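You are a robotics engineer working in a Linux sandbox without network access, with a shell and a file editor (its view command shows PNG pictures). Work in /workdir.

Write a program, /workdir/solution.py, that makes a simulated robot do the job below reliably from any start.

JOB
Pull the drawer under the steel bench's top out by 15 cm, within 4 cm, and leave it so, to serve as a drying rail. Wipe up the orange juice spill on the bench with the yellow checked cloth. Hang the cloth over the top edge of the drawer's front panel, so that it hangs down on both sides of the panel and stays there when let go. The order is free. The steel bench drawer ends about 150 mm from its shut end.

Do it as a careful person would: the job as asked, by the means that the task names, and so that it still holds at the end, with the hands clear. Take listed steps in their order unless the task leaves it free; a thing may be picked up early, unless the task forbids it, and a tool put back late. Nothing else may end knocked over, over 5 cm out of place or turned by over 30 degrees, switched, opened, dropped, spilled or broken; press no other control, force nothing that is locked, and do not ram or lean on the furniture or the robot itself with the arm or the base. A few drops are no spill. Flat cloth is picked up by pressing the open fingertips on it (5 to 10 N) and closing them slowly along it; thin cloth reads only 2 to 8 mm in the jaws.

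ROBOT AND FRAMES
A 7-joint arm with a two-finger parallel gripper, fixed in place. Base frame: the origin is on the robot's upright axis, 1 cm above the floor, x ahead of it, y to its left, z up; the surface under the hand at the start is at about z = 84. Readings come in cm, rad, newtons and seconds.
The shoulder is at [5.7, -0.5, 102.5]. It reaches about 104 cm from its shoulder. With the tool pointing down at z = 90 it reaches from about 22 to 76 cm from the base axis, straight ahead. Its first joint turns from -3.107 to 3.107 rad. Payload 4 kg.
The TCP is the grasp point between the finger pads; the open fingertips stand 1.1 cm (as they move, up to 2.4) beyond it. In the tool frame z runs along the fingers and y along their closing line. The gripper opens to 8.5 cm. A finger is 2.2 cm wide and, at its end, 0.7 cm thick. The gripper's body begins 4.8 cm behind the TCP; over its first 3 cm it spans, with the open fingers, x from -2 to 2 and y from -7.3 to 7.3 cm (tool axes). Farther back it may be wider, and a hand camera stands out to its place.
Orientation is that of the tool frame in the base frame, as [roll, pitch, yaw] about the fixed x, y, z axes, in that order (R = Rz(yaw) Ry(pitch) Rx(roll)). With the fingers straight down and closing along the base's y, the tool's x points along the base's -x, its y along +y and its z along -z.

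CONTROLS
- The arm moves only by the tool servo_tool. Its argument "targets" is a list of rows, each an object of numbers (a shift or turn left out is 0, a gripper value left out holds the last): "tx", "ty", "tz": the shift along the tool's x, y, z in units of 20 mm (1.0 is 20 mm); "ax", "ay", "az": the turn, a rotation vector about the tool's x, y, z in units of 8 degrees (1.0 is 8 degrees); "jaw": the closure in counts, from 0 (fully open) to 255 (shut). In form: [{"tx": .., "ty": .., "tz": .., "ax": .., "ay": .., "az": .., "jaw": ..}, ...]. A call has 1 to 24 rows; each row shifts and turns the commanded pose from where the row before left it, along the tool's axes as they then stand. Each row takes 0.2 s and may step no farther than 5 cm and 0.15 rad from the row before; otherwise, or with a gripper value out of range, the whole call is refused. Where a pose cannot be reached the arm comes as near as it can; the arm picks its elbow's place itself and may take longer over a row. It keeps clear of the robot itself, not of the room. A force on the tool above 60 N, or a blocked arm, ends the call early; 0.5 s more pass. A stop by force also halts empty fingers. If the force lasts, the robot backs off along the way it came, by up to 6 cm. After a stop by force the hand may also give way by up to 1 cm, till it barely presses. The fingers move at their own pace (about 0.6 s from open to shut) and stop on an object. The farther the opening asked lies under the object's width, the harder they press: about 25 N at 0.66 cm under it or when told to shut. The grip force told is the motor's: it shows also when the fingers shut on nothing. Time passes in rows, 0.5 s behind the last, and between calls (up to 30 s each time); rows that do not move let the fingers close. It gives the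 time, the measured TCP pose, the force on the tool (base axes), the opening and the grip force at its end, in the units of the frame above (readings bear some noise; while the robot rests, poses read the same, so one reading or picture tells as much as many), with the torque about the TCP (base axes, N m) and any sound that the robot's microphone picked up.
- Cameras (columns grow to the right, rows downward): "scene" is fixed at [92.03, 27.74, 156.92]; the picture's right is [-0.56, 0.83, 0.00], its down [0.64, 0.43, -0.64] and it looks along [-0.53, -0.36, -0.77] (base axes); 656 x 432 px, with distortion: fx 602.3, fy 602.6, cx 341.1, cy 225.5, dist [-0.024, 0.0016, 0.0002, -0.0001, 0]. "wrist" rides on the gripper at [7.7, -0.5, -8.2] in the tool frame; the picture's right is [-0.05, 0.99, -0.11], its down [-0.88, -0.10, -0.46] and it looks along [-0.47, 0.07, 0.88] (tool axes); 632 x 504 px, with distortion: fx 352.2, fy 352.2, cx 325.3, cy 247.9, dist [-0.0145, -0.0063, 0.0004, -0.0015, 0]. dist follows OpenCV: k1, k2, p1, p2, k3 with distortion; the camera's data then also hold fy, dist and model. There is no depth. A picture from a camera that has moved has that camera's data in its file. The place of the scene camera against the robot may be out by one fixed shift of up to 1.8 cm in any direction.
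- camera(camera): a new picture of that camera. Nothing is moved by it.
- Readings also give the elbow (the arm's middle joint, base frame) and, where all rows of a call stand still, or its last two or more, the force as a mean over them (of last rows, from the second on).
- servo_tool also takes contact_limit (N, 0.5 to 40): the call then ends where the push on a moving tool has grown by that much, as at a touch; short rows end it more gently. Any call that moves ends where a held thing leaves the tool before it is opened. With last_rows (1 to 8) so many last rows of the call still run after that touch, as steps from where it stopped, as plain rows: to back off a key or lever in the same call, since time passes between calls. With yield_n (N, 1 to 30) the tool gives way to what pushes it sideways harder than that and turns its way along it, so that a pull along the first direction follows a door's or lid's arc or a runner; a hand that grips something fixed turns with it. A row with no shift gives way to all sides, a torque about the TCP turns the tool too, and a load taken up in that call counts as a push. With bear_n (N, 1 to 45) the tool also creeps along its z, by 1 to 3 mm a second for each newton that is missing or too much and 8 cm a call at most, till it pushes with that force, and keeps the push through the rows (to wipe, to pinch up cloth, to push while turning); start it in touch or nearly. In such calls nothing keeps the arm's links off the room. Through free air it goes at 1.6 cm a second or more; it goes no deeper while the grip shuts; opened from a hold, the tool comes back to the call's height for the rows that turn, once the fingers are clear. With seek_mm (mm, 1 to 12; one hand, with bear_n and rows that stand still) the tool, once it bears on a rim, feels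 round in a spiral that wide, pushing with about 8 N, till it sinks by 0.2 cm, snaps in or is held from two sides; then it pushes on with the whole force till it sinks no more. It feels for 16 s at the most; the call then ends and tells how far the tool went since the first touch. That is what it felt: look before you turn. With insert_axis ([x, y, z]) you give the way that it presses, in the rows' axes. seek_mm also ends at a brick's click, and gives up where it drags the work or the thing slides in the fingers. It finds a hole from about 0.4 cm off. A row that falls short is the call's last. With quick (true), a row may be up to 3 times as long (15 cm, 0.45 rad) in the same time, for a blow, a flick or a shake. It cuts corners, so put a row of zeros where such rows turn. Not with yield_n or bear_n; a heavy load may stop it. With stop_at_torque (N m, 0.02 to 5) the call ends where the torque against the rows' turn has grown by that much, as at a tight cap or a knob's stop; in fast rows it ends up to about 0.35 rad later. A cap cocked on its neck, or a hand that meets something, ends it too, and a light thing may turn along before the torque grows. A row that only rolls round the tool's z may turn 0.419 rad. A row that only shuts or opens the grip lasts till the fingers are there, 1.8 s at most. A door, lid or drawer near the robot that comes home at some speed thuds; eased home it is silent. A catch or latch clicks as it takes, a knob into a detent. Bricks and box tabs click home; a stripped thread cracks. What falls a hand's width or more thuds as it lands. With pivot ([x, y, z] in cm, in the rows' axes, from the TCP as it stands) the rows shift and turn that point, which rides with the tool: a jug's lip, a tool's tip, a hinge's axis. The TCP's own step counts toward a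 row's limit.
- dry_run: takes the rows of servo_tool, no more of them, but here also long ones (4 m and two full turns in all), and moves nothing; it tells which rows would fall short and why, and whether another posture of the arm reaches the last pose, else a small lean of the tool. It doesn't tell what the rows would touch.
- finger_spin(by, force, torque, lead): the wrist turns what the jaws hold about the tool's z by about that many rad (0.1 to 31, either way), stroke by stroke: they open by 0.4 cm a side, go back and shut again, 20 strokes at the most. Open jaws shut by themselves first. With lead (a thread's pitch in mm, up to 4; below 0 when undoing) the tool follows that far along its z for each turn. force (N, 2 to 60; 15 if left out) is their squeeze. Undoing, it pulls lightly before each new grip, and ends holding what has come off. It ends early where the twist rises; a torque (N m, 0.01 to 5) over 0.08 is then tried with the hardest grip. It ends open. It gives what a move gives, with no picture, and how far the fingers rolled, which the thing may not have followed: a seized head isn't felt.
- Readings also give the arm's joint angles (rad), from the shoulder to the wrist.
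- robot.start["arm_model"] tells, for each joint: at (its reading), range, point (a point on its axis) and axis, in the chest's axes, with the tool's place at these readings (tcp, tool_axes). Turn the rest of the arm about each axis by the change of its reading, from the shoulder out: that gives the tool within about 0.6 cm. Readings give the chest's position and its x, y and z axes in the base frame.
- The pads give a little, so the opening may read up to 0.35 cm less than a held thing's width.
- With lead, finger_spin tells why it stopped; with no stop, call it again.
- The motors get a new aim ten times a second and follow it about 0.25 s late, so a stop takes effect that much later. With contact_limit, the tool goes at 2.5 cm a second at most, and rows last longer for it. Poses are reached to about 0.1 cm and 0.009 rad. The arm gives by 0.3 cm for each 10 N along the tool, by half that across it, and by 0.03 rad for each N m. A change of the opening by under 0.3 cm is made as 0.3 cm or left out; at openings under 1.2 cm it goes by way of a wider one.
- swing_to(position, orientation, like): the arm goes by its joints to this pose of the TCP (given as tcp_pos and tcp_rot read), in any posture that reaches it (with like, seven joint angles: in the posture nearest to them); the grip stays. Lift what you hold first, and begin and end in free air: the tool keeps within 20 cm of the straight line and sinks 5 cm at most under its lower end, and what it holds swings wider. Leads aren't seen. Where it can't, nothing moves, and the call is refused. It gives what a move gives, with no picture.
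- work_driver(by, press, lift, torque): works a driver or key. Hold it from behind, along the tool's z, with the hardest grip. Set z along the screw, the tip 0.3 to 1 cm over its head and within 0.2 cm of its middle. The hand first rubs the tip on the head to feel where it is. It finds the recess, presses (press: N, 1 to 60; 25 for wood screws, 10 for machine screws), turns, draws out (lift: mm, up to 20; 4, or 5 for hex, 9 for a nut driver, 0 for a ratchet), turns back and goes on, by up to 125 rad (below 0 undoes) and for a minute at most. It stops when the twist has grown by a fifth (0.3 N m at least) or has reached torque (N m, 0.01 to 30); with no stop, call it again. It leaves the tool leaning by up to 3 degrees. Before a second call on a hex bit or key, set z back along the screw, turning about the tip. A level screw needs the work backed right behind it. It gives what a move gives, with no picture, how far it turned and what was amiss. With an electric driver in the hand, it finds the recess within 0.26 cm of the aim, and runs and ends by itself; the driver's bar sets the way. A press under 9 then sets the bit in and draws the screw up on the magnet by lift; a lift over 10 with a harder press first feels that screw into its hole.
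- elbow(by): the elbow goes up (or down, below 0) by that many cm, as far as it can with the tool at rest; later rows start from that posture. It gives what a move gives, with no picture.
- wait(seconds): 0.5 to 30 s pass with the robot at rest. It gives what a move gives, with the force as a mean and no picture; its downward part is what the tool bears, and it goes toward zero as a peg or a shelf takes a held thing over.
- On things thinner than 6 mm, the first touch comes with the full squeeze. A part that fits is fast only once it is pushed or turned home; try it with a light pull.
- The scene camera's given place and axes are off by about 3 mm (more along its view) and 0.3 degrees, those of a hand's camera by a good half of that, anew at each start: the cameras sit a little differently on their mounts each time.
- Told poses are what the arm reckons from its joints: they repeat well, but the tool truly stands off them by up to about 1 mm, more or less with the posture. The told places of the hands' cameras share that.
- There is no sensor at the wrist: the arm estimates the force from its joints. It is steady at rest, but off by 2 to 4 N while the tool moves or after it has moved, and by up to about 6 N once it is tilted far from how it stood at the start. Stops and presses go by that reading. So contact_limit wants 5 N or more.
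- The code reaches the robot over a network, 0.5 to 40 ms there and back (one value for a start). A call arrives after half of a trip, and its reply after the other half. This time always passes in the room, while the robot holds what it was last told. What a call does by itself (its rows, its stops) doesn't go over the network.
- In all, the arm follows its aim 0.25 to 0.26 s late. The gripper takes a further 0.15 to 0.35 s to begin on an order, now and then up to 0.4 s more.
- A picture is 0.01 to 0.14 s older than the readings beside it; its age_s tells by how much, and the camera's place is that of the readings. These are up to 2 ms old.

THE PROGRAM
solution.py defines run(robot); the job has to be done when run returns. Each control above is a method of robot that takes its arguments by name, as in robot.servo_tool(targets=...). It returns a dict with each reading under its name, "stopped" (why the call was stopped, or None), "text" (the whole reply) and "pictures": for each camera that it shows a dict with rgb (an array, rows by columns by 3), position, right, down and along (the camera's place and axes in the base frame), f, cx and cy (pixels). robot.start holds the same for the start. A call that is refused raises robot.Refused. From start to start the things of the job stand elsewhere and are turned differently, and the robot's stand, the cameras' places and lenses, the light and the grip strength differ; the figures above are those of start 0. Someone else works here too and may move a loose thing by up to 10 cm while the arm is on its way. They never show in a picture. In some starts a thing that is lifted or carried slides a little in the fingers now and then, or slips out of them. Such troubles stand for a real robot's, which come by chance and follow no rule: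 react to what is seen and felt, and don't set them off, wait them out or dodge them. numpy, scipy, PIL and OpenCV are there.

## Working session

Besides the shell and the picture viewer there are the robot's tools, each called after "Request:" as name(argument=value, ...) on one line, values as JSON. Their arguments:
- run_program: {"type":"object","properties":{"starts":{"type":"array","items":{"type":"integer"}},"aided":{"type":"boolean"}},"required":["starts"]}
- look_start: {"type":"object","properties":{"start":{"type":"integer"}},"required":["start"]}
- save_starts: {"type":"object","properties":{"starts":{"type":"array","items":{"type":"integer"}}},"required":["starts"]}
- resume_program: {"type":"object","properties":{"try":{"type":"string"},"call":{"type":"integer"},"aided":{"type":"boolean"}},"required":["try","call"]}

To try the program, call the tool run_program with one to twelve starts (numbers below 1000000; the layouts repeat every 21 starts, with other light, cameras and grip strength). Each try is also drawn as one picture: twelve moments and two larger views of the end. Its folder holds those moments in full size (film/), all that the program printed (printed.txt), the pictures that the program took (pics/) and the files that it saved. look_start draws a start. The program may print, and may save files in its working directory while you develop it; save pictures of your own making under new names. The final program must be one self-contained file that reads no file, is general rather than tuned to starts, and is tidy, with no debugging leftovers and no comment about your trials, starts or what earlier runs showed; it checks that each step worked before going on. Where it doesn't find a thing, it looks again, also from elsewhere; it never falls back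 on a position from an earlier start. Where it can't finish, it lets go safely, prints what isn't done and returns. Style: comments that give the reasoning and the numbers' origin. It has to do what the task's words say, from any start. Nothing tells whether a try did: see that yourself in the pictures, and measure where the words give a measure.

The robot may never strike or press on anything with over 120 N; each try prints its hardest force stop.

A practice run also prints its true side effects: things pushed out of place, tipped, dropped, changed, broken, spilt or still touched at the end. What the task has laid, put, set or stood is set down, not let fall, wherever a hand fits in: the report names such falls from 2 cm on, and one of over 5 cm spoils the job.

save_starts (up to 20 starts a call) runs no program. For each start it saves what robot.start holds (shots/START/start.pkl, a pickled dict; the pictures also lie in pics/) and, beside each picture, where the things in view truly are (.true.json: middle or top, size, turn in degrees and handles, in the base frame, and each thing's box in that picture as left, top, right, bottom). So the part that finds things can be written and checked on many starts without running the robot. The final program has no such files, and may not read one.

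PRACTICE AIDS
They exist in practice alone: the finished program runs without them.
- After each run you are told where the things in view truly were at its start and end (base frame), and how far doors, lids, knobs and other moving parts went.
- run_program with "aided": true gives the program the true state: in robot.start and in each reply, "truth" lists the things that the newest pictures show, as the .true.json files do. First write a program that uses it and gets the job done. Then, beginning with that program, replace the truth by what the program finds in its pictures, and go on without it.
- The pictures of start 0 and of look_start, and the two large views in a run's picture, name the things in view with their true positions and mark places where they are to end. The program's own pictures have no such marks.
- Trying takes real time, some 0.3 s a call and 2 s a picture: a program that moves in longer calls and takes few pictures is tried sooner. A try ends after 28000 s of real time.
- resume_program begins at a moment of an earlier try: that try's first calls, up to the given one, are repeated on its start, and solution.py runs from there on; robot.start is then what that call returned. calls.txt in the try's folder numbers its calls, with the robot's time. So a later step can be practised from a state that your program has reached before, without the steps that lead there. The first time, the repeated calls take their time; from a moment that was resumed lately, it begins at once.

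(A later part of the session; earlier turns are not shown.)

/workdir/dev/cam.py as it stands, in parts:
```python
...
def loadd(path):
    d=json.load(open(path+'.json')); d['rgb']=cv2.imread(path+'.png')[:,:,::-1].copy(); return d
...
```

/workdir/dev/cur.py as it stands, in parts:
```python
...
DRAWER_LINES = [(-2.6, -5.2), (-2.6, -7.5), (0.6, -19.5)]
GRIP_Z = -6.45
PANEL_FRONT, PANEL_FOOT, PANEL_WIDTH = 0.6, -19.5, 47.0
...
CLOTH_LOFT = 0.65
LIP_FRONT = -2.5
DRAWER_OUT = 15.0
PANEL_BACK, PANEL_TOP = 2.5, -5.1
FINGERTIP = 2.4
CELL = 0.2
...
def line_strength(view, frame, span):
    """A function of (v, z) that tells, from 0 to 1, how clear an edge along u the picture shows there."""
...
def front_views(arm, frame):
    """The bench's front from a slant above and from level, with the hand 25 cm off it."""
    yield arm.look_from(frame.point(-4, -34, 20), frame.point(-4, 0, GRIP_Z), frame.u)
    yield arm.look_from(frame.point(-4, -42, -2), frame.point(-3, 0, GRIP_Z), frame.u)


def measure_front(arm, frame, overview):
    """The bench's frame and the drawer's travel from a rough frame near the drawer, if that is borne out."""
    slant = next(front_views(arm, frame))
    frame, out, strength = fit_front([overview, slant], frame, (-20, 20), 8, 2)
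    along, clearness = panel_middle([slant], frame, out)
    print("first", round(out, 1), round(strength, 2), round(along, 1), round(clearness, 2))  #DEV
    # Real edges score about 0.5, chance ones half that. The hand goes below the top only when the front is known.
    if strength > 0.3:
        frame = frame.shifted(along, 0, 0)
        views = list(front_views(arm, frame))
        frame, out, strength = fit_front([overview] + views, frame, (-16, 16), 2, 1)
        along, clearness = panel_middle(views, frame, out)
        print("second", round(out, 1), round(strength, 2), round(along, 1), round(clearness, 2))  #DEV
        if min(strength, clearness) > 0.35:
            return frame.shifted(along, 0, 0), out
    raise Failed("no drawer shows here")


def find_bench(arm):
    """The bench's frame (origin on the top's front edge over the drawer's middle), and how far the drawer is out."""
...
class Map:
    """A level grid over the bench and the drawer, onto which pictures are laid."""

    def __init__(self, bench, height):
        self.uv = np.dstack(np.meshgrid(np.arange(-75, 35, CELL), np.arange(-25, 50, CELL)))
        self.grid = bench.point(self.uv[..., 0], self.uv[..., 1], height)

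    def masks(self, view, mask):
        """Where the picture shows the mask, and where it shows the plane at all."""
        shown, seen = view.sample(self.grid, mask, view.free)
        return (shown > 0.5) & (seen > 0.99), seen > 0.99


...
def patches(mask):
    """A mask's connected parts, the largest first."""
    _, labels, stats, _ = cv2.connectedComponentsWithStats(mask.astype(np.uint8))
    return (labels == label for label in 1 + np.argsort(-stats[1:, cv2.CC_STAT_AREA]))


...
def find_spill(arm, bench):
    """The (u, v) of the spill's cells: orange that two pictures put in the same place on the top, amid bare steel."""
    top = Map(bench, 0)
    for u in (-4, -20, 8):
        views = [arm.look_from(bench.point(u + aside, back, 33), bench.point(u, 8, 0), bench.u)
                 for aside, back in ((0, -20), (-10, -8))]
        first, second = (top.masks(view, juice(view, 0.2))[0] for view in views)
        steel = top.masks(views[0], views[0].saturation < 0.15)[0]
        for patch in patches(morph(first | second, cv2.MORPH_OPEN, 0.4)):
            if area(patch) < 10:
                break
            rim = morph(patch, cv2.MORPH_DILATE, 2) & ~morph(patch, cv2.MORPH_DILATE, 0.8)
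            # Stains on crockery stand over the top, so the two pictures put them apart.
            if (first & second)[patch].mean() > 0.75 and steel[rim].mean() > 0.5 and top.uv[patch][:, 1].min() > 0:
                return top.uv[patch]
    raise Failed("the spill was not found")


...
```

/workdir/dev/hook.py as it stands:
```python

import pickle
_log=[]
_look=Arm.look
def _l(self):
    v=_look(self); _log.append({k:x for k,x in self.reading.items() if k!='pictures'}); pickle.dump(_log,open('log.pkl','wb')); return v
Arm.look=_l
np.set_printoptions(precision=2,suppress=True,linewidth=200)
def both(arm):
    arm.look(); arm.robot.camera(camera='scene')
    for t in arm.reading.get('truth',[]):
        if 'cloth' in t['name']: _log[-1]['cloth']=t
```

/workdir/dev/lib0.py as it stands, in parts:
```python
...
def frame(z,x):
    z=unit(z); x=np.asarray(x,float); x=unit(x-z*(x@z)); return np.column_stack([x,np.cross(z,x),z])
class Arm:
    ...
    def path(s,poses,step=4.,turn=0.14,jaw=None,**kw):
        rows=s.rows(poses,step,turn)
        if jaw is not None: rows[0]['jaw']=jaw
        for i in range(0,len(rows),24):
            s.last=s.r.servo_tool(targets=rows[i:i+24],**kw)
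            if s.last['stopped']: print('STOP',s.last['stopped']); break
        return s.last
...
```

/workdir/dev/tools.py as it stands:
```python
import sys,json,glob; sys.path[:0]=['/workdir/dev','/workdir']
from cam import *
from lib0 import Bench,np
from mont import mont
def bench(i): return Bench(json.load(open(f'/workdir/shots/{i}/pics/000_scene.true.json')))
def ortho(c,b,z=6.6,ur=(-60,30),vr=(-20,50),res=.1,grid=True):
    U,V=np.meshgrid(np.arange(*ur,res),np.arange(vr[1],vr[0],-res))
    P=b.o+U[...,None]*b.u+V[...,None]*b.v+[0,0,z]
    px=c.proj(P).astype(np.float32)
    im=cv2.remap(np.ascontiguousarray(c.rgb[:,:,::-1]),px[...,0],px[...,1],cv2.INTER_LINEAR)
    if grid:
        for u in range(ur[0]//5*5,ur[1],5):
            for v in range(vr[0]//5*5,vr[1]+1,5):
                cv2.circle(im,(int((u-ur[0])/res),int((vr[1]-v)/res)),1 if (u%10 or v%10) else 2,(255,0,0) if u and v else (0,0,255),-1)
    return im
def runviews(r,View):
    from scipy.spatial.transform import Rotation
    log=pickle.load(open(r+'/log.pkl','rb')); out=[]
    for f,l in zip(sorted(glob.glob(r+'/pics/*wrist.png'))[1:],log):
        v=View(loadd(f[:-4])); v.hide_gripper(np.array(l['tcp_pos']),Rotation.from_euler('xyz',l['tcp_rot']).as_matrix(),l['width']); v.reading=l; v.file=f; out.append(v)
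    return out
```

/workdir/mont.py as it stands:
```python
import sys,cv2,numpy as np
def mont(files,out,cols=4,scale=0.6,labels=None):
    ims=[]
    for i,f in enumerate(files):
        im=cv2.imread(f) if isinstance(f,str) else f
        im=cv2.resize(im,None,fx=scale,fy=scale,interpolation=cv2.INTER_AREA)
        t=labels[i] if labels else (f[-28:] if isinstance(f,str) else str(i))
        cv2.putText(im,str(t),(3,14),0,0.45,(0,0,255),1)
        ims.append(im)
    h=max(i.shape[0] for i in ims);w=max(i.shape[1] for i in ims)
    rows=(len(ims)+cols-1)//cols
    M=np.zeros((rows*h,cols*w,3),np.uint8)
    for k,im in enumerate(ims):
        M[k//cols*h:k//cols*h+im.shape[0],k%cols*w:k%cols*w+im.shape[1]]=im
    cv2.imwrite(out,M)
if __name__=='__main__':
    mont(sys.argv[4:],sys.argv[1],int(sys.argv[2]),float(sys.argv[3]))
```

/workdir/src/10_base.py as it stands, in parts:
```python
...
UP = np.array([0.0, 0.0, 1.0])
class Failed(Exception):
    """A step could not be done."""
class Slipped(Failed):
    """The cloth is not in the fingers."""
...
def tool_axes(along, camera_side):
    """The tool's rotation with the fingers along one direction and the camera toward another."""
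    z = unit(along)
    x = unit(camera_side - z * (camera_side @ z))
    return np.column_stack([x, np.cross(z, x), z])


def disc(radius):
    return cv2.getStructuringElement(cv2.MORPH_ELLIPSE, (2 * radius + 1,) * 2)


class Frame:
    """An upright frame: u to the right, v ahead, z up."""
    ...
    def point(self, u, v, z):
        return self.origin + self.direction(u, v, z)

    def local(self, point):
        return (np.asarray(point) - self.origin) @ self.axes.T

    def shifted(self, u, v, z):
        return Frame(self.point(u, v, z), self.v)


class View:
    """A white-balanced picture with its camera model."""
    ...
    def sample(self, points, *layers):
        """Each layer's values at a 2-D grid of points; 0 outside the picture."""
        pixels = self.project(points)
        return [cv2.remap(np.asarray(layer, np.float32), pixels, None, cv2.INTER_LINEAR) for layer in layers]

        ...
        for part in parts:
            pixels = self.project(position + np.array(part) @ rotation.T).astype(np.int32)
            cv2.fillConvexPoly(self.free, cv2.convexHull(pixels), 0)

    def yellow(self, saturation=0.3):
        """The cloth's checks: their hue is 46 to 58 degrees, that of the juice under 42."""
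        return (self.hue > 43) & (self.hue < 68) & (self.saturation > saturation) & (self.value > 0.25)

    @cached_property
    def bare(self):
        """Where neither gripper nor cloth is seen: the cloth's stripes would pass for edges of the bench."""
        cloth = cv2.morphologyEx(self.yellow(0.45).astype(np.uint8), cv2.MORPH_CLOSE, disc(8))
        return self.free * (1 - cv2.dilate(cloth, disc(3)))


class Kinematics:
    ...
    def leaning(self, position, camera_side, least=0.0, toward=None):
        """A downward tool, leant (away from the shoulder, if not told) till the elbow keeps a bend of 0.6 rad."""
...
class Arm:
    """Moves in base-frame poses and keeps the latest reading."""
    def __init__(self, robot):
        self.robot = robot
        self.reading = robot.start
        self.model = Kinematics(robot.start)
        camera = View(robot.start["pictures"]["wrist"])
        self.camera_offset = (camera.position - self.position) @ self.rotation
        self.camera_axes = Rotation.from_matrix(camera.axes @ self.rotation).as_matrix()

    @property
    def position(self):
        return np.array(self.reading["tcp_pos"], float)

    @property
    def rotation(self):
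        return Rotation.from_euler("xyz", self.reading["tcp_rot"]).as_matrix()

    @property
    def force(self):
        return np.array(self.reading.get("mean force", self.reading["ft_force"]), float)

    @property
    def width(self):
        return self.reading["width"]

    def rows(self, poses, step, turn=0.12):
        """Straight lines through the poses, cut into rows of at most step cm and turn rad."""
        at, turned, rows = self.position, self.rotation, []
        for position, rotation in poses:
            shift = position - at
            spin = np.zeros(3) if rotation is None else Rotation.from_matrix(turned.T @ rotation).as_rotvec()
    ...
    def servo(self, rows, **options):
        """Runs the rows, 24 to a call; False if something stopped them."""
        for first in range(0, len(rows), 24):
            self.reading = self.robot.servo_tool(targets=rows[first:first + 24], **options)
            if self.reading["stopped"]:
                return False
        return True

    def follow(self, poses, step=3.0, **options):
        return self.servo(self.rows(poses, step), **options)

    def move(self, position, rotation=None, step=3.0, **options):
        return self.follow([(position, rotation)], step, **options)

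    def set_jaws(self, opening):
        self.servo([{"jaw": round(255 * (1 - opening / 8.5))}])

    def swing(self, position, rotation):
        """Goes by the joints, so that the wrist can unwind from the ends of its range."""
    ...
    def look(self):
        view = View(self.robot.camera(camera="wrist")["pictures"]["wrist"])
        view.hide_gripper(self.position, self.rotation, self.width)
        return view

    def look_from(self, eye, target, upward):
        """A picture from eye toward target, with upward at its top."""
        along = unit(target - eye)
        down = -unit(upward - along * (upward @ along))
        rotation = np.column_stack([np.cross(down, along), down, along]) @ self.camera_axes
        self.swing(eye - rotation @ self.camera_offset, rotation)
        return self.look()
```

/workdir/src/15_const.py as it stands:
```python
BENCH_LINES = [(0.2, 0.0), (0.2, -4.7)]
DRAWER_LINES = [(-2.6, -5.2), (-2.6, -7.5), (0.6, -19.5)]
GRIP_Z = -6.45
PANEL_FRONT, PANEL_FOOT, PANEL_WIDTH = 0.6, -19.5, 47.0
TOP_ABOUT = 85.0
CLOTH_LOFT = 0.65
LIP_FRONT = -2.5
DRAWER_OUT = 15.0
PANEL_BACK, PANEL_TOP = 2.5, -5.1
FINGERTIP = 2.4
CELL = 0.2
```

View /workdir/m1.png

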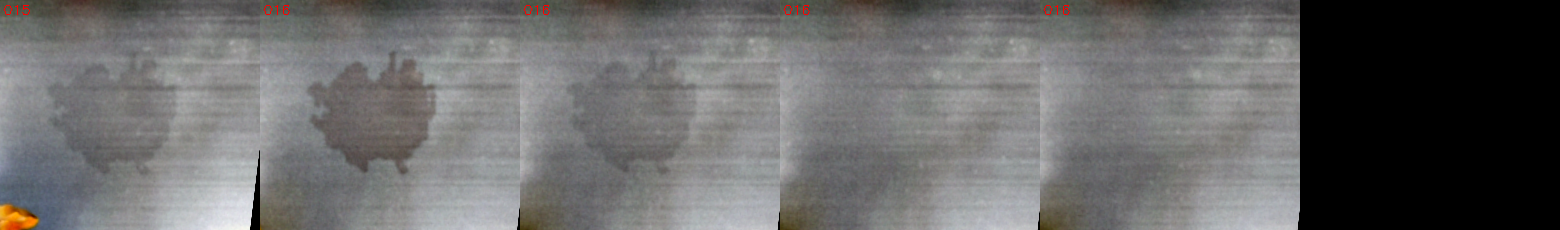

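```bash
cd /workdir && cat > src/30_drawer.py <<'E'


def drawer_travel(arm, bench, about, slack):
    """How far the drawer stands out, within slack cm of about: where all of its long edges show at once."""
    out = np.arange(max(about - slack, 0), about + slack, 0.1)
    front = arm.look_from(bench.point(-4, -44, 6), bench.point(-4, -12, GRIP_Z), bench.u)
    above = arm.look_from(bench.point(-4, -22, 33), bench.point(-4, -4, GRIP_Z), bench.u)
    back_edge = [(PANEL_BACK, PANEL_TOP)]
    score = sum(np.log(0.02 + line_strength(view, bench, (-17, 17))(v - out, z))
                for view, lines in ((front, back_edge + DRAWER_LINES), (above, back_edge + DRAWER_LINES[:1]))
                for v, z in lines)
    return out[score.argmax()]


def open_drawer(arm, bench, out):
    """Takes the pull's folded lip between level fingers, one over and one under, and draws it out."""
    rotation = tool_axes(bench.v, bench.u)

    def before_lip(distance):
        return bench.point(-4, LIP_FRONT - out - distance, GRIP_Z)

    def holds_lip():
        return abs(arm.width - LIP_HEIGHT) < 0.8

    for _ in range(4):
        arm.set_jaws(LIP_HEIGHT + 3)
        arm.swing(before_lip(14), rotation)
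        arm.move(before_lip(4), rotation)
        # The fingertips end 1.7 cm over the pull, 0.8 cm short of the bench's apron.
        if not arm.move(before_lip(0.7), rotation, step=0.5, contact_limit=8):
            arm.move(arm.position - 1.2 * bench.v)
        arm.set_jaws(0)
        if holds_lip():
            # Under the runners' drag of 10 to 20 N the arm and the pads give by about 1 cm.
            way = DRAWER_OUT - out + np.sign(DRAWER_OUT - out)
            # Eased in and out, so that the cutlery inside stays put.
            start, shares = arm.position, (1 - np.cos(np.linspace(0, np.pi, 25)[1:])) / 2
            arm.follow([(start - bench.v * way * share, None) for share in shares])
            out += (start - arm.position) @ bench.v - np.sign(way)
        # A lip that is still between the pads can't be far from where the hand took it.
        slack = 2 if holds_lip() else 20
        arm.set_jaws(LIP_HEIGHT + 3)
        arm.move(arm.position - 6 * bench.v)
        arm.set_jaws(OPEN)
        out = drawer_travel(arm, bench, out, slack)
        print("out", round(out, 1))  #DEV
        if abs(out - DRAWER_OUT) < 1.8:
            return out
    raise Failed(f"the drawer stands {out:.0f} cm out")
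E
cat >> src/15_const.py <<'E'
LIP_HEIGHT = 2.35
OPEN = 8.5
LONGEST = 43.0
E
cat > src/40_top.py <<'E'


class Map:
    """A level grid over the bench and the drawer, onto which pictures are laid."""

    def __init__(self, bench, height):
        self.uv = np.dstack(np.meshgrid(np.arange(-75, 35, CELL), np.arange(-25, 50, CELL)))
        self.u, self.v = self.uv.transpose(2, 0, 1)
        self.grid = bench.point(self.u, self.v, height)

    def shows(self, view, mask=True):
        """The cells that are in sight and fall on the picture's mask."""
        shown, free = view.sample(self.grid, view.free * mask, view.free)
        return (shown > 0.5) & (free > 0.99)

    def box(self, low, high):
        return ((self.uv >= low) & (self.uv <= high)).all(2)


def morph(mask, operation, radius):
    return cv2.morphologyEx(mask.astype(np.uint8), operation, disc(round(radius / CELL))) > 0


def patches(mask):
    """A mask's connected parts, the largest first."""
    _, labels, stats, _ = cv2.connectedComponentsWithStats(mask.astype(np.uint8))
    return (labels == label for label in 1 + np.argsort(-stats[1:, cv2.CC_STAT_AREA]))


def area(mask):
    return mask.sum() * CELL ** 2


def cloth_patch(checks):
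    """The largest field of checks, with the pale stripes (1 cm wide) between them filled in."""
    return ndimage.binary_fill_holes(next(patches(morph(checks, cv2.MORPH_CLOSE, 1.2)), checks))


def find_spill(arm, bench):
    """The (u, v) of the spill's cells, and the v at which the nearest thing stands behind it."""
    top = Map(bench, 0)
    for u in (-4, -20, 8):
        views = [arm.look_from(bench.point(u + aside, back, 33), bench.point(u, 8, 0), bench.u)
                 for aside, back in ((0, -20), (-10, -8))]
        first, second = (top.shows(view, view.orange(0.22)) for view in views)
        # Mirror images move with the camera, so steel is what is grey in either picture.
        steel = np.any([top.shows(view, view.saturation < 0.2) for view in views], 0)
        for patch in patches(morph(first | second, cv2.MORPH_OPEN, 0.4) & (top.v > 0)):
            # One of the cloth's checks has 7 cm2.
            if area(patch) < 12:
                break
            rim = morph(patch, cv2.MORPH_DILATE, 2) & ~morph(patch, cv2.MORPH_DILATE, 0.8)
            # The brown tray is of much the same hue. But a puddle has steel all round it, and it lies flat,
            # so that both pictures put it in one place.
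            whole = not (rim[[0, -1]].any() or rim[:, [0, -1]].any())
            if whole and area(patch) < 250 and steel[rim].mean() > 0.6 and (first & second)[patch].mean() > 0.75:
                spill = top.uv[patch]
                things = np.all([top.shows(view, (view.saturation > 0.45) & ~view.yellow(0)) for view in views], 0)
                behind = top.box((spill[:, 0].min() - 10, spill[:, 1].max() + 1), (spill[:, 0].max() + 12, np.inf))
                return spill, top.v[morph(things, cv2.MORPH_OPEN, 0.4) & behind].min(initial=np.inf)
    raise Failed("the spill was not found")


def juice_left(view, bench, spill):
    """The (u, v) of the cells round the spill that still show juice, or that can't be seen."""
    top = Map(bench, 0)
    held = cloth_patch(top.shows(view, view.orange(0.2) | view.yellow(0.2)))
    seen = top.shows(view) & ~morph(held, cv2.MORPH_DILATE, 1.5)
    # A thin film is paler than the puddle; the damp trace of a wipe has no colour and dries by itself.
    film = morph(top.shows(view, view.orange(0.11)) & seen, cv2.MORPH_OPEN, CELL)
    # Drops are pushed ahead of the cloth, to the right.
    near = top.box(spill.min(0) - (4, 4), spill.max(0) + (9, 4))
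    return top.uv[(film & near) | (top.box(spill.min(0), spill.max(0)) & ~seen)]
E
python3 - <<'E'
p='src/10_base.py'; s=open(p).read()
s=s.replace('''    @cached_property
''','''    def orange(self, saturation):
        """Juice on steel has a hue of 24 to 41 degrees, by the light."""
        return (self.hue > 17) & (self.hue < 47) & (self.saturation > saturation) & (self.value > 0.35)

    @cached_property
''')
s=s.replace("opening / 8.5","opening / OPEN").replace("def yellow(self, saturation=0.3)","def yellow(self, saturation, value=0.25)").replace("(self.value > 0.25)","(self.value > value)")
open(p,'w').write(s)
E
mv src/40_cloth.py dev/old_cloth.py
cat src/*.py > dev/cur.py
cat > dev/t14.py <<'E'
import sys,time; sys.path.insert(0,'dev')
from tools import *
from cur import *
np.set_printoptions(precision=1,suppress=True,linewidth=200)
class R: pass
for r in sorted(glob.glob(f'runs/014_*')):
    s=int(r.split('start')[1]); b=bench(s%21); T=Frame(b.o,b.v).shifted(0,2.5,6.6)
    V=runviews(r,View); k=11 if s==25 else 7
    a=R(); it=iter(V[k:k+2]*3); a.look_from=lambda *a:next(it); sp,ob=find_spill(a,T); t=time.time()
    print(s,sp.min(0),sp.max(0),round(ob,1),len(juice_left(V[-6],T,sp))*.04 if len(V)>15 else '',round(time.time()-t,2))
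ims=[]
for f,s in (('009_start17/pics/041',17),('008_start17/pics/035',17)):
    b=bench(s%21); T=Frame(b.o,b.v).shifted(0,2.5,6.6); w=View(loadd(f'runs/{f}_wrist')); j=juice_left(w,T,sp); print(len(j)*.04)
    g=T.point(np.arange(-12,14,.1)[None],np.arange(24,1,-.1)[:,None],0)
    im=np.dstack(w.sample(g,*w.rgb.transpose(2,0,1)[::-1])); ims.append((im.clip(0,1)*255).astype(np.uint8)); ims.append(cv2.applyColorMap((w.sample(g,w.saturation)[0]*1000).clip(0,255).astype(np.uint8),2))
mont(ims,'m1.png',4,1.2)
E
python3 dev/t14.py
```

```text
21 [-5.8  8.8] [ 3.8 16.6] 26.0 0.4 0.07
22 [-6.   8.2] [ 3.8 16. ] 19.8 0.0 0.08
23 [-5.6  8.8] [ 4.  16.8] 28.4  0.0
24 [-5.4  8.6] [ 4.2 16.4] 29.2 0.0 0.05
25 [-5.2  8.8] [ 4.2 16.6] 25.6 0.0 0.06
26 [-5.8  8.6] [ 3.8 16.4] 33.8  0.0
27 [-5.4  8.4] [ 4. 16.] 28.0 0.0 0.05
28 [-5.8  8.6] [ 3.8 16.4] 27.0  0.0
29 [-5.6  8.6] [ 4.2 16.8] 29.8 0.0 0.05
30 [-5.4  9. ] [ 4.2 17. ] 27.4  0.0
31 [-5.2  8.8] [ 4.2 16.6] 35.8 0.0 0.05
33 [-5.8  8.4] [ 4.  16.4] 27.2 0.0 0.05
1.2
11.68
```

View /workdir/m1.png

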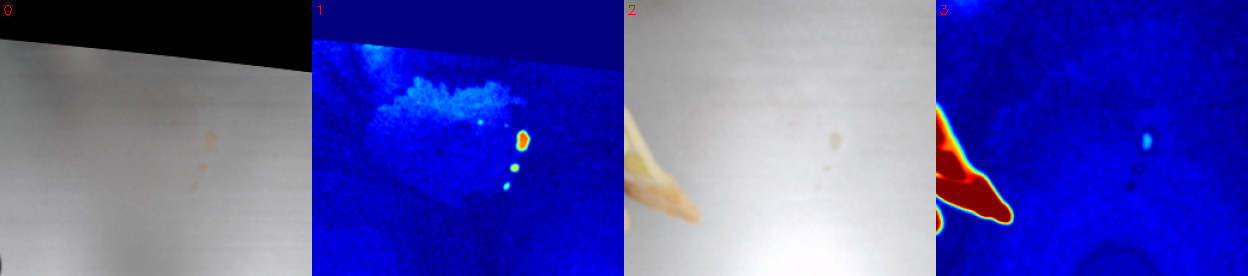

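```bash
cd /workdir && cat > src/50_cloth.py <<'E'


def tip_pose(tip, rotation):
    """The TCP's pose that puts the shut fingertips at a point."""
    return tip - FINGERTIP * rotation[:, 2], rotation


def aloft(arm, bench, u, v, z):
    """A pose for the fingertips, with the tool as upright as the reach allows."""
    tip = bench.point(u, v, z)
    return tip_pose(tip, arm.model.leaning(tip, bench.u, least=0.3))


def carry(arm, poses, step, **options):
    """Moves with the cloth and makes sure that it is still held."""
    arrived = arm.follow(poses, step, **options)
    print(f"[{arm.reading['time_s']:.0f} {arm.width}]", arm.reading["stopped"] or "", end="")  #DEV
    if not arm.holds_cloth:
        raise Slipped("the cloth slipped out of the fingers")
    if not arrived:
        raise Failed(f"the arm was {arm.reading['stopped']}")


def locate_cloth(arm, bench, top, about):
    """The cloth's cells, from a picture taken right over it. It is looked for at about (u, v), then to both sides."""
    for place in (about, (-10, 10), (-40, 12)):
        for _ in range(3):
            # Aimed 5 cm short, since the fingers hide that side of the picture.
            view = arm.look_from(bench.point(place[0] + 3, place[1] - 6, 42), bench.point(place[0] - 5, place[1], 0),
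                                 bench.u)
            cloth = cloth_patch(top.shows(view, view.yellow(0.35)) & (top.v > -3))
            if area(cloth & (top.v > 3)) < 25:
                break
            place, aim = top.uv[cloth].mean(0), place
            if np.linalg.norm(place - aim) < 7:
                return cloth
    raise Failed("the cloth was not found on the bench")


def choose_pinch(cells, end):
    """A place 2.5 cm inside the middle of the cloth's right (1) or left (-1) end, and the direction along it.
    Held by the middle of an edge, the cloth falls into pleats of even length."""
    angle = np.radians((cv2.minAreaRect(cells.astype(np.float32))[2] + 45) % 90 - 45)
    axes = np.array([[np.cos(angle), np.sin(angle)], [-np.sin(angle), np.cos(angle)]])
    along, across = (cells @ axes.T * (end, 1)).T
    middle = np.median(across[along > along.max() - 5])
    place = np.array([end * (along[np.abs(across - middle) < 2].max() - 2.5), middle]) @ axes
    # Both open fingertips have to bear on the top.
    return np.maximum(place, (-np.inf, OPEN / 2 + 1)), axes[0]


def pinch_cloth(arm, bench, about):
    """Pinches the cloth where it lies. Gives the place, the cloth's middle and how far it stretches from the fingers."""
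    top = Map(bench, CLOTH_LOFT)
    for _ in range(4):
        cloth = locate_cloth(arm, bench, top, about)
        cells = top.uv[cloth]
        about = cells.mean(0)
        # What is too short from its right end is taken by the other, to be drawn out afresh.
        for end in (1, -1):
            place, direction = choose_pinch(cells, end)
            length = np.linalg.norm(cells - place, axis=1).max()
            if length > SHORTEST:
                break
        direction = bench.direction(*direction, 0)
        # Any lean is about the jaws' closing line, so that both fingertips touch alike.
        rotation = arm.model.leaning(bench.point(*place, 2), direction, toward=direction)
        arm.swing(bench.point(*place, 14), rotation)
        arm.move(bench.point(*place, 5), rotation)
        # Someone may have moved the cloth meanwhile.
        view = arm.look()
        changed = cloth_patch(top.shows(view, view.yellow(0.35))) ^ cloth
        changed = changed[top.shows(view) & top.box(place - 11, place + 11) & (top.v > 0)].mean()
        print("cloth", about, round(area(cloth)), place, round(length, 1), round(changed, 2))  #DEV
        if changed < 0.18:
            break
    else:
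        raise Failed("the cloth did not lie still")
    arm.move(bench.point(*place, 1.9), rotation)
    # 1.2 s to come to bear with 7 N, then the fingertips close along the cloth in eight steps.
    arm.servo([{}] * 6 + [{"jaw": int(jaw)} for jaw in np.linspace(32, 255, 8)] + [{}], bear_n=7)
    return place, about, length


def lay_out(arm, bench, lane):
    """Draws the held cloth out along the bench, over the free place where it lay, and lets go."""
    carry(arm, [aloft(arm, bench, -46, lane, LONGEST), aloft(arm, bench, -22, lane, 3), aloft(arm, bench, -12, lane, 2)],
          2.5)
    arm.set_jaws(OPEN)
    arm.move(arm.position + 15 * UP)


def wipe(arm, bench, wet, limit, length):
    """Lays the cloth down left of the wet cells, scrubs across them, and draws its dry tail through after them.
    Things stand from v = limit on."""
    (left, near), (right, far) = wet.min(0), wet.max(0)
    # The folds under the hand reach 6 cm to either side of the fingertips, the tail 9 cm.
    lane = max(min((near + far) / 2 - 1, limit - 9), near - 4, 5)
    sides = max(min(far - 0.5, limit - 6), lane), max(min(near + 0.5, lane), 3)
    rotation = arm.model.leaning(bench.point(right + 6, far, 3), bench.u, least=0.5)

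    def on_top(u, v):
        # The leant fingertips' corners and two layers of cloth take 1.7 cm.
        return tip_pose(bench.point(u, v, 2.0), rotation)

    first = on_top(left - 3, lane)
    carry(arm, [aloft(arm, bench, left - 3 - 0.63 * length, lane - 1, length + 1.5), first], 3.5)
    strokes = [on_top(u, sides[index % 2]) for index, u in enumerate(np.arange(left - 1, right + 3, 2))]
    carry(arm, [first] * 3 + strokes + [on_top(right + 6, lane)], 3.0, bear_n=7, insert_axis=(-UP @ rotation).tolist())
    carry(arm, [aloft(arm, bench, right + 7, lane, 12), aloft(arm, bench, right + 7, lane - 2, length + 1.5)], 3.0)


def wipe_up(arm, bench, spill, limit, length):
    """Wipes till no more than a drop is left; False if four passes don't do it."""
    wet = spill
    for _ in range(4):
        wipe(arm, bench, wet, limit, length)
        # Seen from over the drawer, neither the cloth nor the lamp's glare hides the place.
        carry(arm, [aloft(arm, bench, spill[:, 0].min() - 5, -3.5, length + 1.5)], 3.0)
        wet = juice_left(arm.look(), bench, spill)
        print("left", round(len(wet) * CELL ** 2, 2))  #DEV
        if len(wet) * CELL ** 2 < 0.5:
            return True
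    return False


def hang(arm, bench, out, length):
    """Lowers the cloth's tail into the drawer, then leads the held end over the panel and down its front."""
    # The way suits a cloth that stretches 33.5 cm from the fingers; of any more, half goes to each side.
    more = (length - 33.5) / 2

    def by_lip(v, z, tilt):
        rotation = tool_axes(bench.direction(0.35, np.sin(tilt), -np.cos(tilt)), bench.u)
        return tip_pose(bench.point(HANG_U, LIP_FRONT - out + v, PANEL_TOP + z), rotation)

    gap = (PANEL_BACK - out) / 2
    # The tail goes in near the bench, lest a corner stay outside the panel, and ends just over the cutlery.
    carry(arm, [aloft(arm, bench, HANG_U, gap + 2, length), aloft(arm, bench, HANG_U, gap, PANEL_TOP + 21 + 2 * more)], 2.5)
    both(arm)  #DEV
    # The fingers keep some 17 cm of cloth between them and the panel's back edge, so the tail stays in.
    carry(arm, [by_lip(4, 18 + more, 0.1), by_lip(-2 - more / 2, 14.5 + more, 0.3), by_lip(-6.5 - more, 8, 0.6),
                by_lip(-7 - more, 1, 0.9), by_lip(-5.5, -3.5 - more, 1.1), by_lip(-4, -6 - more, 1.2)], 2.0)
    both(arm)  #DEV
    # Half open, the upper finger stays clear of the pull.
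    arm.set_jaws(3.8)
    arm.follow([by_lip(-10, -6 - more, 1.2), by_lip(-16, 0, 1.2)])
    arm.set_jaws(OPEN)


def hangs(arm, bench, out):
    """Whether cloth shows 7 cm down on both faces of the panel, and none of it on the bench."""
    u = np.arange(-PANEL_WIDTH / 2, PANEL_WIDTH / 2, CELL)[None]
    front = arm.look_from(bench.point(HANG_U, -out - 32, 4), bench.point(HANG_U - 3, -out, -9), bench.u)
    both(arm)  #DEV
    arm.swing(*aloft(arm, bench, HANG_U - 8, -out - 14, 22))
    both(arm)  #DEV
    behind = arm.look_from(bench.point(HANG_U - 9, 8, 30), bench.point(HANG_U - 5, -10, GRIP_Z), bench.u)
    widths = [CELL * view.sample(bench.point(u, v, z), cv2.morphologyEx(
        (view.yellow(0.35, 0.12) | view.orange(0.45)).astype(np.uint8), cv2.MORPH_CLOSE, disc(6)))[0].sum()
        for view, v, z in ((front, LIP_FRONT - out, PANEL_TOP - 7), (behind, PANEL_BACK - out, PANEL_TOP - 7),
                           (behind, 1.5, 0))]
    print("hangs", np.array(widths))  #DEV
    return min(widths[:2]) > 3 and widths[2] < 1
E
cat > src/60_main.py <<'E'


def wipe_and_hang(arm, bench, out, undone):
    """Takes the cloth up again wherever it slips, and goes on with what is not yet done."""
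    spill, limit = find_spill(arm, bench)
    # Where the cloth is looked for first: it lies left of the spill.
    about = spill.mean(0) - (29, 0)
    for _ in range(8):
        try:
            place, middle, length = pinch_cloth(arm, bench, about)
            # Lifted toward its own middle, the cloth is not dragged into what stands round it.
            carry(arm, [(bench.point(*(0.7 * place + 0.3 * middle), 13), arm.rotation),
                        aloft(arm, bench, *middle, max(length, SHORTEST) + 1.5)], 3.0)
            if length < SHORTEST:
                lay_out(arm, bench, 11)
                about = (-26, 11)
                continue
            if WIPE in undone and wipe_up(arm, bench, spill, limit, length):
                undone.remove(WIPE)
            hang(arm, bench, out, length)
            if hangs(arm, bench, out):
                undone.remove(HANG)
                return
        except Slipped:
            print("SLIPPED at", bench.local(arm.position))  #DEV
            both(arm)  #DEV
            arm.set_jaws(OPEN)
            arm.move(arm.position - 8 * arm.rotation[:, 2])
            arm.move(arm.position + max(20 - bench.local(arm.position)[2], 0) * UP)
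        about = (bench.local(arm.position)[0], 10)
    raise Failed("the cloth could not be kept hold of")


def run(robot):
    arm = Arm(robot)
    undone = [DRAWER, WIPE, HANG]
    try:
        bench, out = find_bench(arm)
        dev_frame(robot, bench)  #DEV
        out = open_drawer(arm, bench, out)
        undone.remove(DRAWER)
        wipe_and_hang(arm, bench, out, undone)
    except (Failed, robot.Refused) as reason:
        print(f"Gave up: {reason}.")
    print("Not done: " + "; ".join(undone) if undone else "Done.")
E
cat >> src/15_const.py <<'E'
SHORTEST = 26.0
HANG_U = -3.0
DRAWER, WIPE, HANG = "pulling the drawer out", "wiping up the juice", "hanging the cloth over the drawer's front"
E
python3 - <<'E'
p='src/10_base.py'; s=open(p).read()
s=s.replace('''    @property
    def force(self):
        return np.array(self.reading.get("mean force", self.reading["ft_force"]), float)

''','')
s=s.replace('''        return self.reading["width"]
''','''        return self.reading["width"]

    @property
    def holds_cloth(self):
        """Jaws that are shut on nothing read 0, on cloth 0.2 cm or more."""
        return 0.15 < self.width < 3.5
''')
open(p,'w').write(s)
p='src/20_survey.py'; s=open(p).read()
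s=s.replace('''print("first", round(out, 1), round(strength, 2), round(along, 1), round(clearness, 2))''','''print("fit", round(strength, 2), round(clearness, 2), end=" ")''').replace('''print("second", round(out, 1), round(strength, 2), round(along, 1), round(clearness, 2))''','''print(round(strength, 2), round(clearness, 2), end=" ")''')
open(p,'w').write(s)
E
cat >> dev/hook.py <<'E'
def dev_frame(robot,f):
    pickle.dump((f.origin,f.v),open('frame.pkl','wb'))
E
cat src/*.py > dev/cur.py; cat src/*.py dev/hook.py > solution.py; python3 -c "import solution"; python3 mont.py m1.png 2 1 runs/014_start30/pics/014_wrist.png runs/014_start24/pics/012_wrist.png
```

```text
(no output)
```

View /workdir/m1.png

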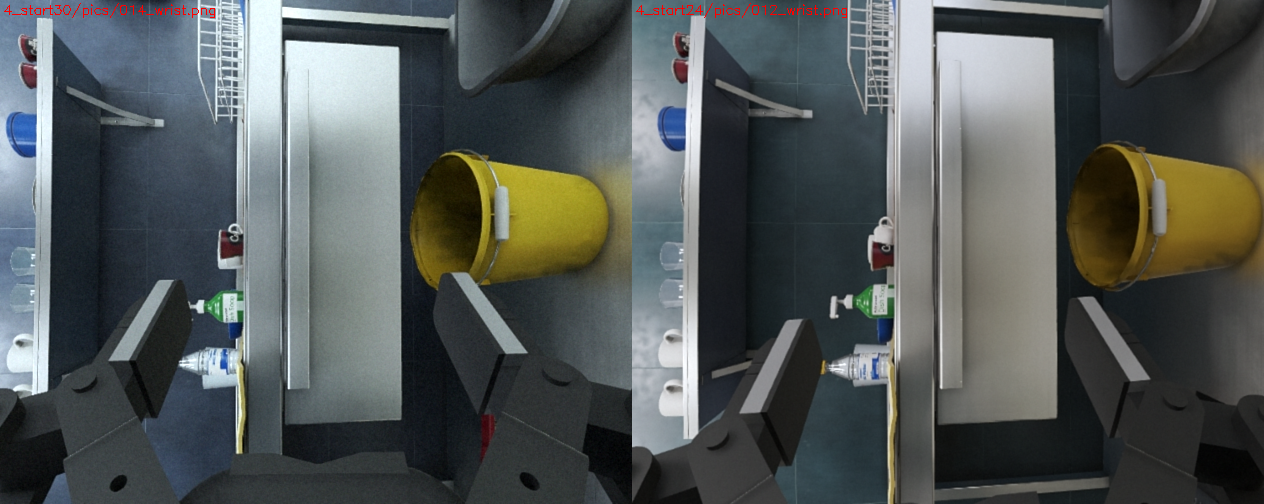

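```bash
cd /workdir && python3 - <<'E'
p='src/20_survey.py'; s=open(p).read()
s=s.replace("frame.point(-4, -34, 20), frame.point(-4, 0, GRIP_Z)","frame.point(-6, -36, 21), frame.point(-5, 0, GRIP_Z)").replace("frame.point(-4, -42, -2), frame.point(-3, 0, GRIP_Z)","frame.point(-6, -46, -2), frame.point(-5, 0, GRIP_Z)")
open(p,'w').write(s)
E
cat src/*.py > dev/cur.py; cat src/*.py dev/hook.py > solution.py
```

```text
(no output)
```

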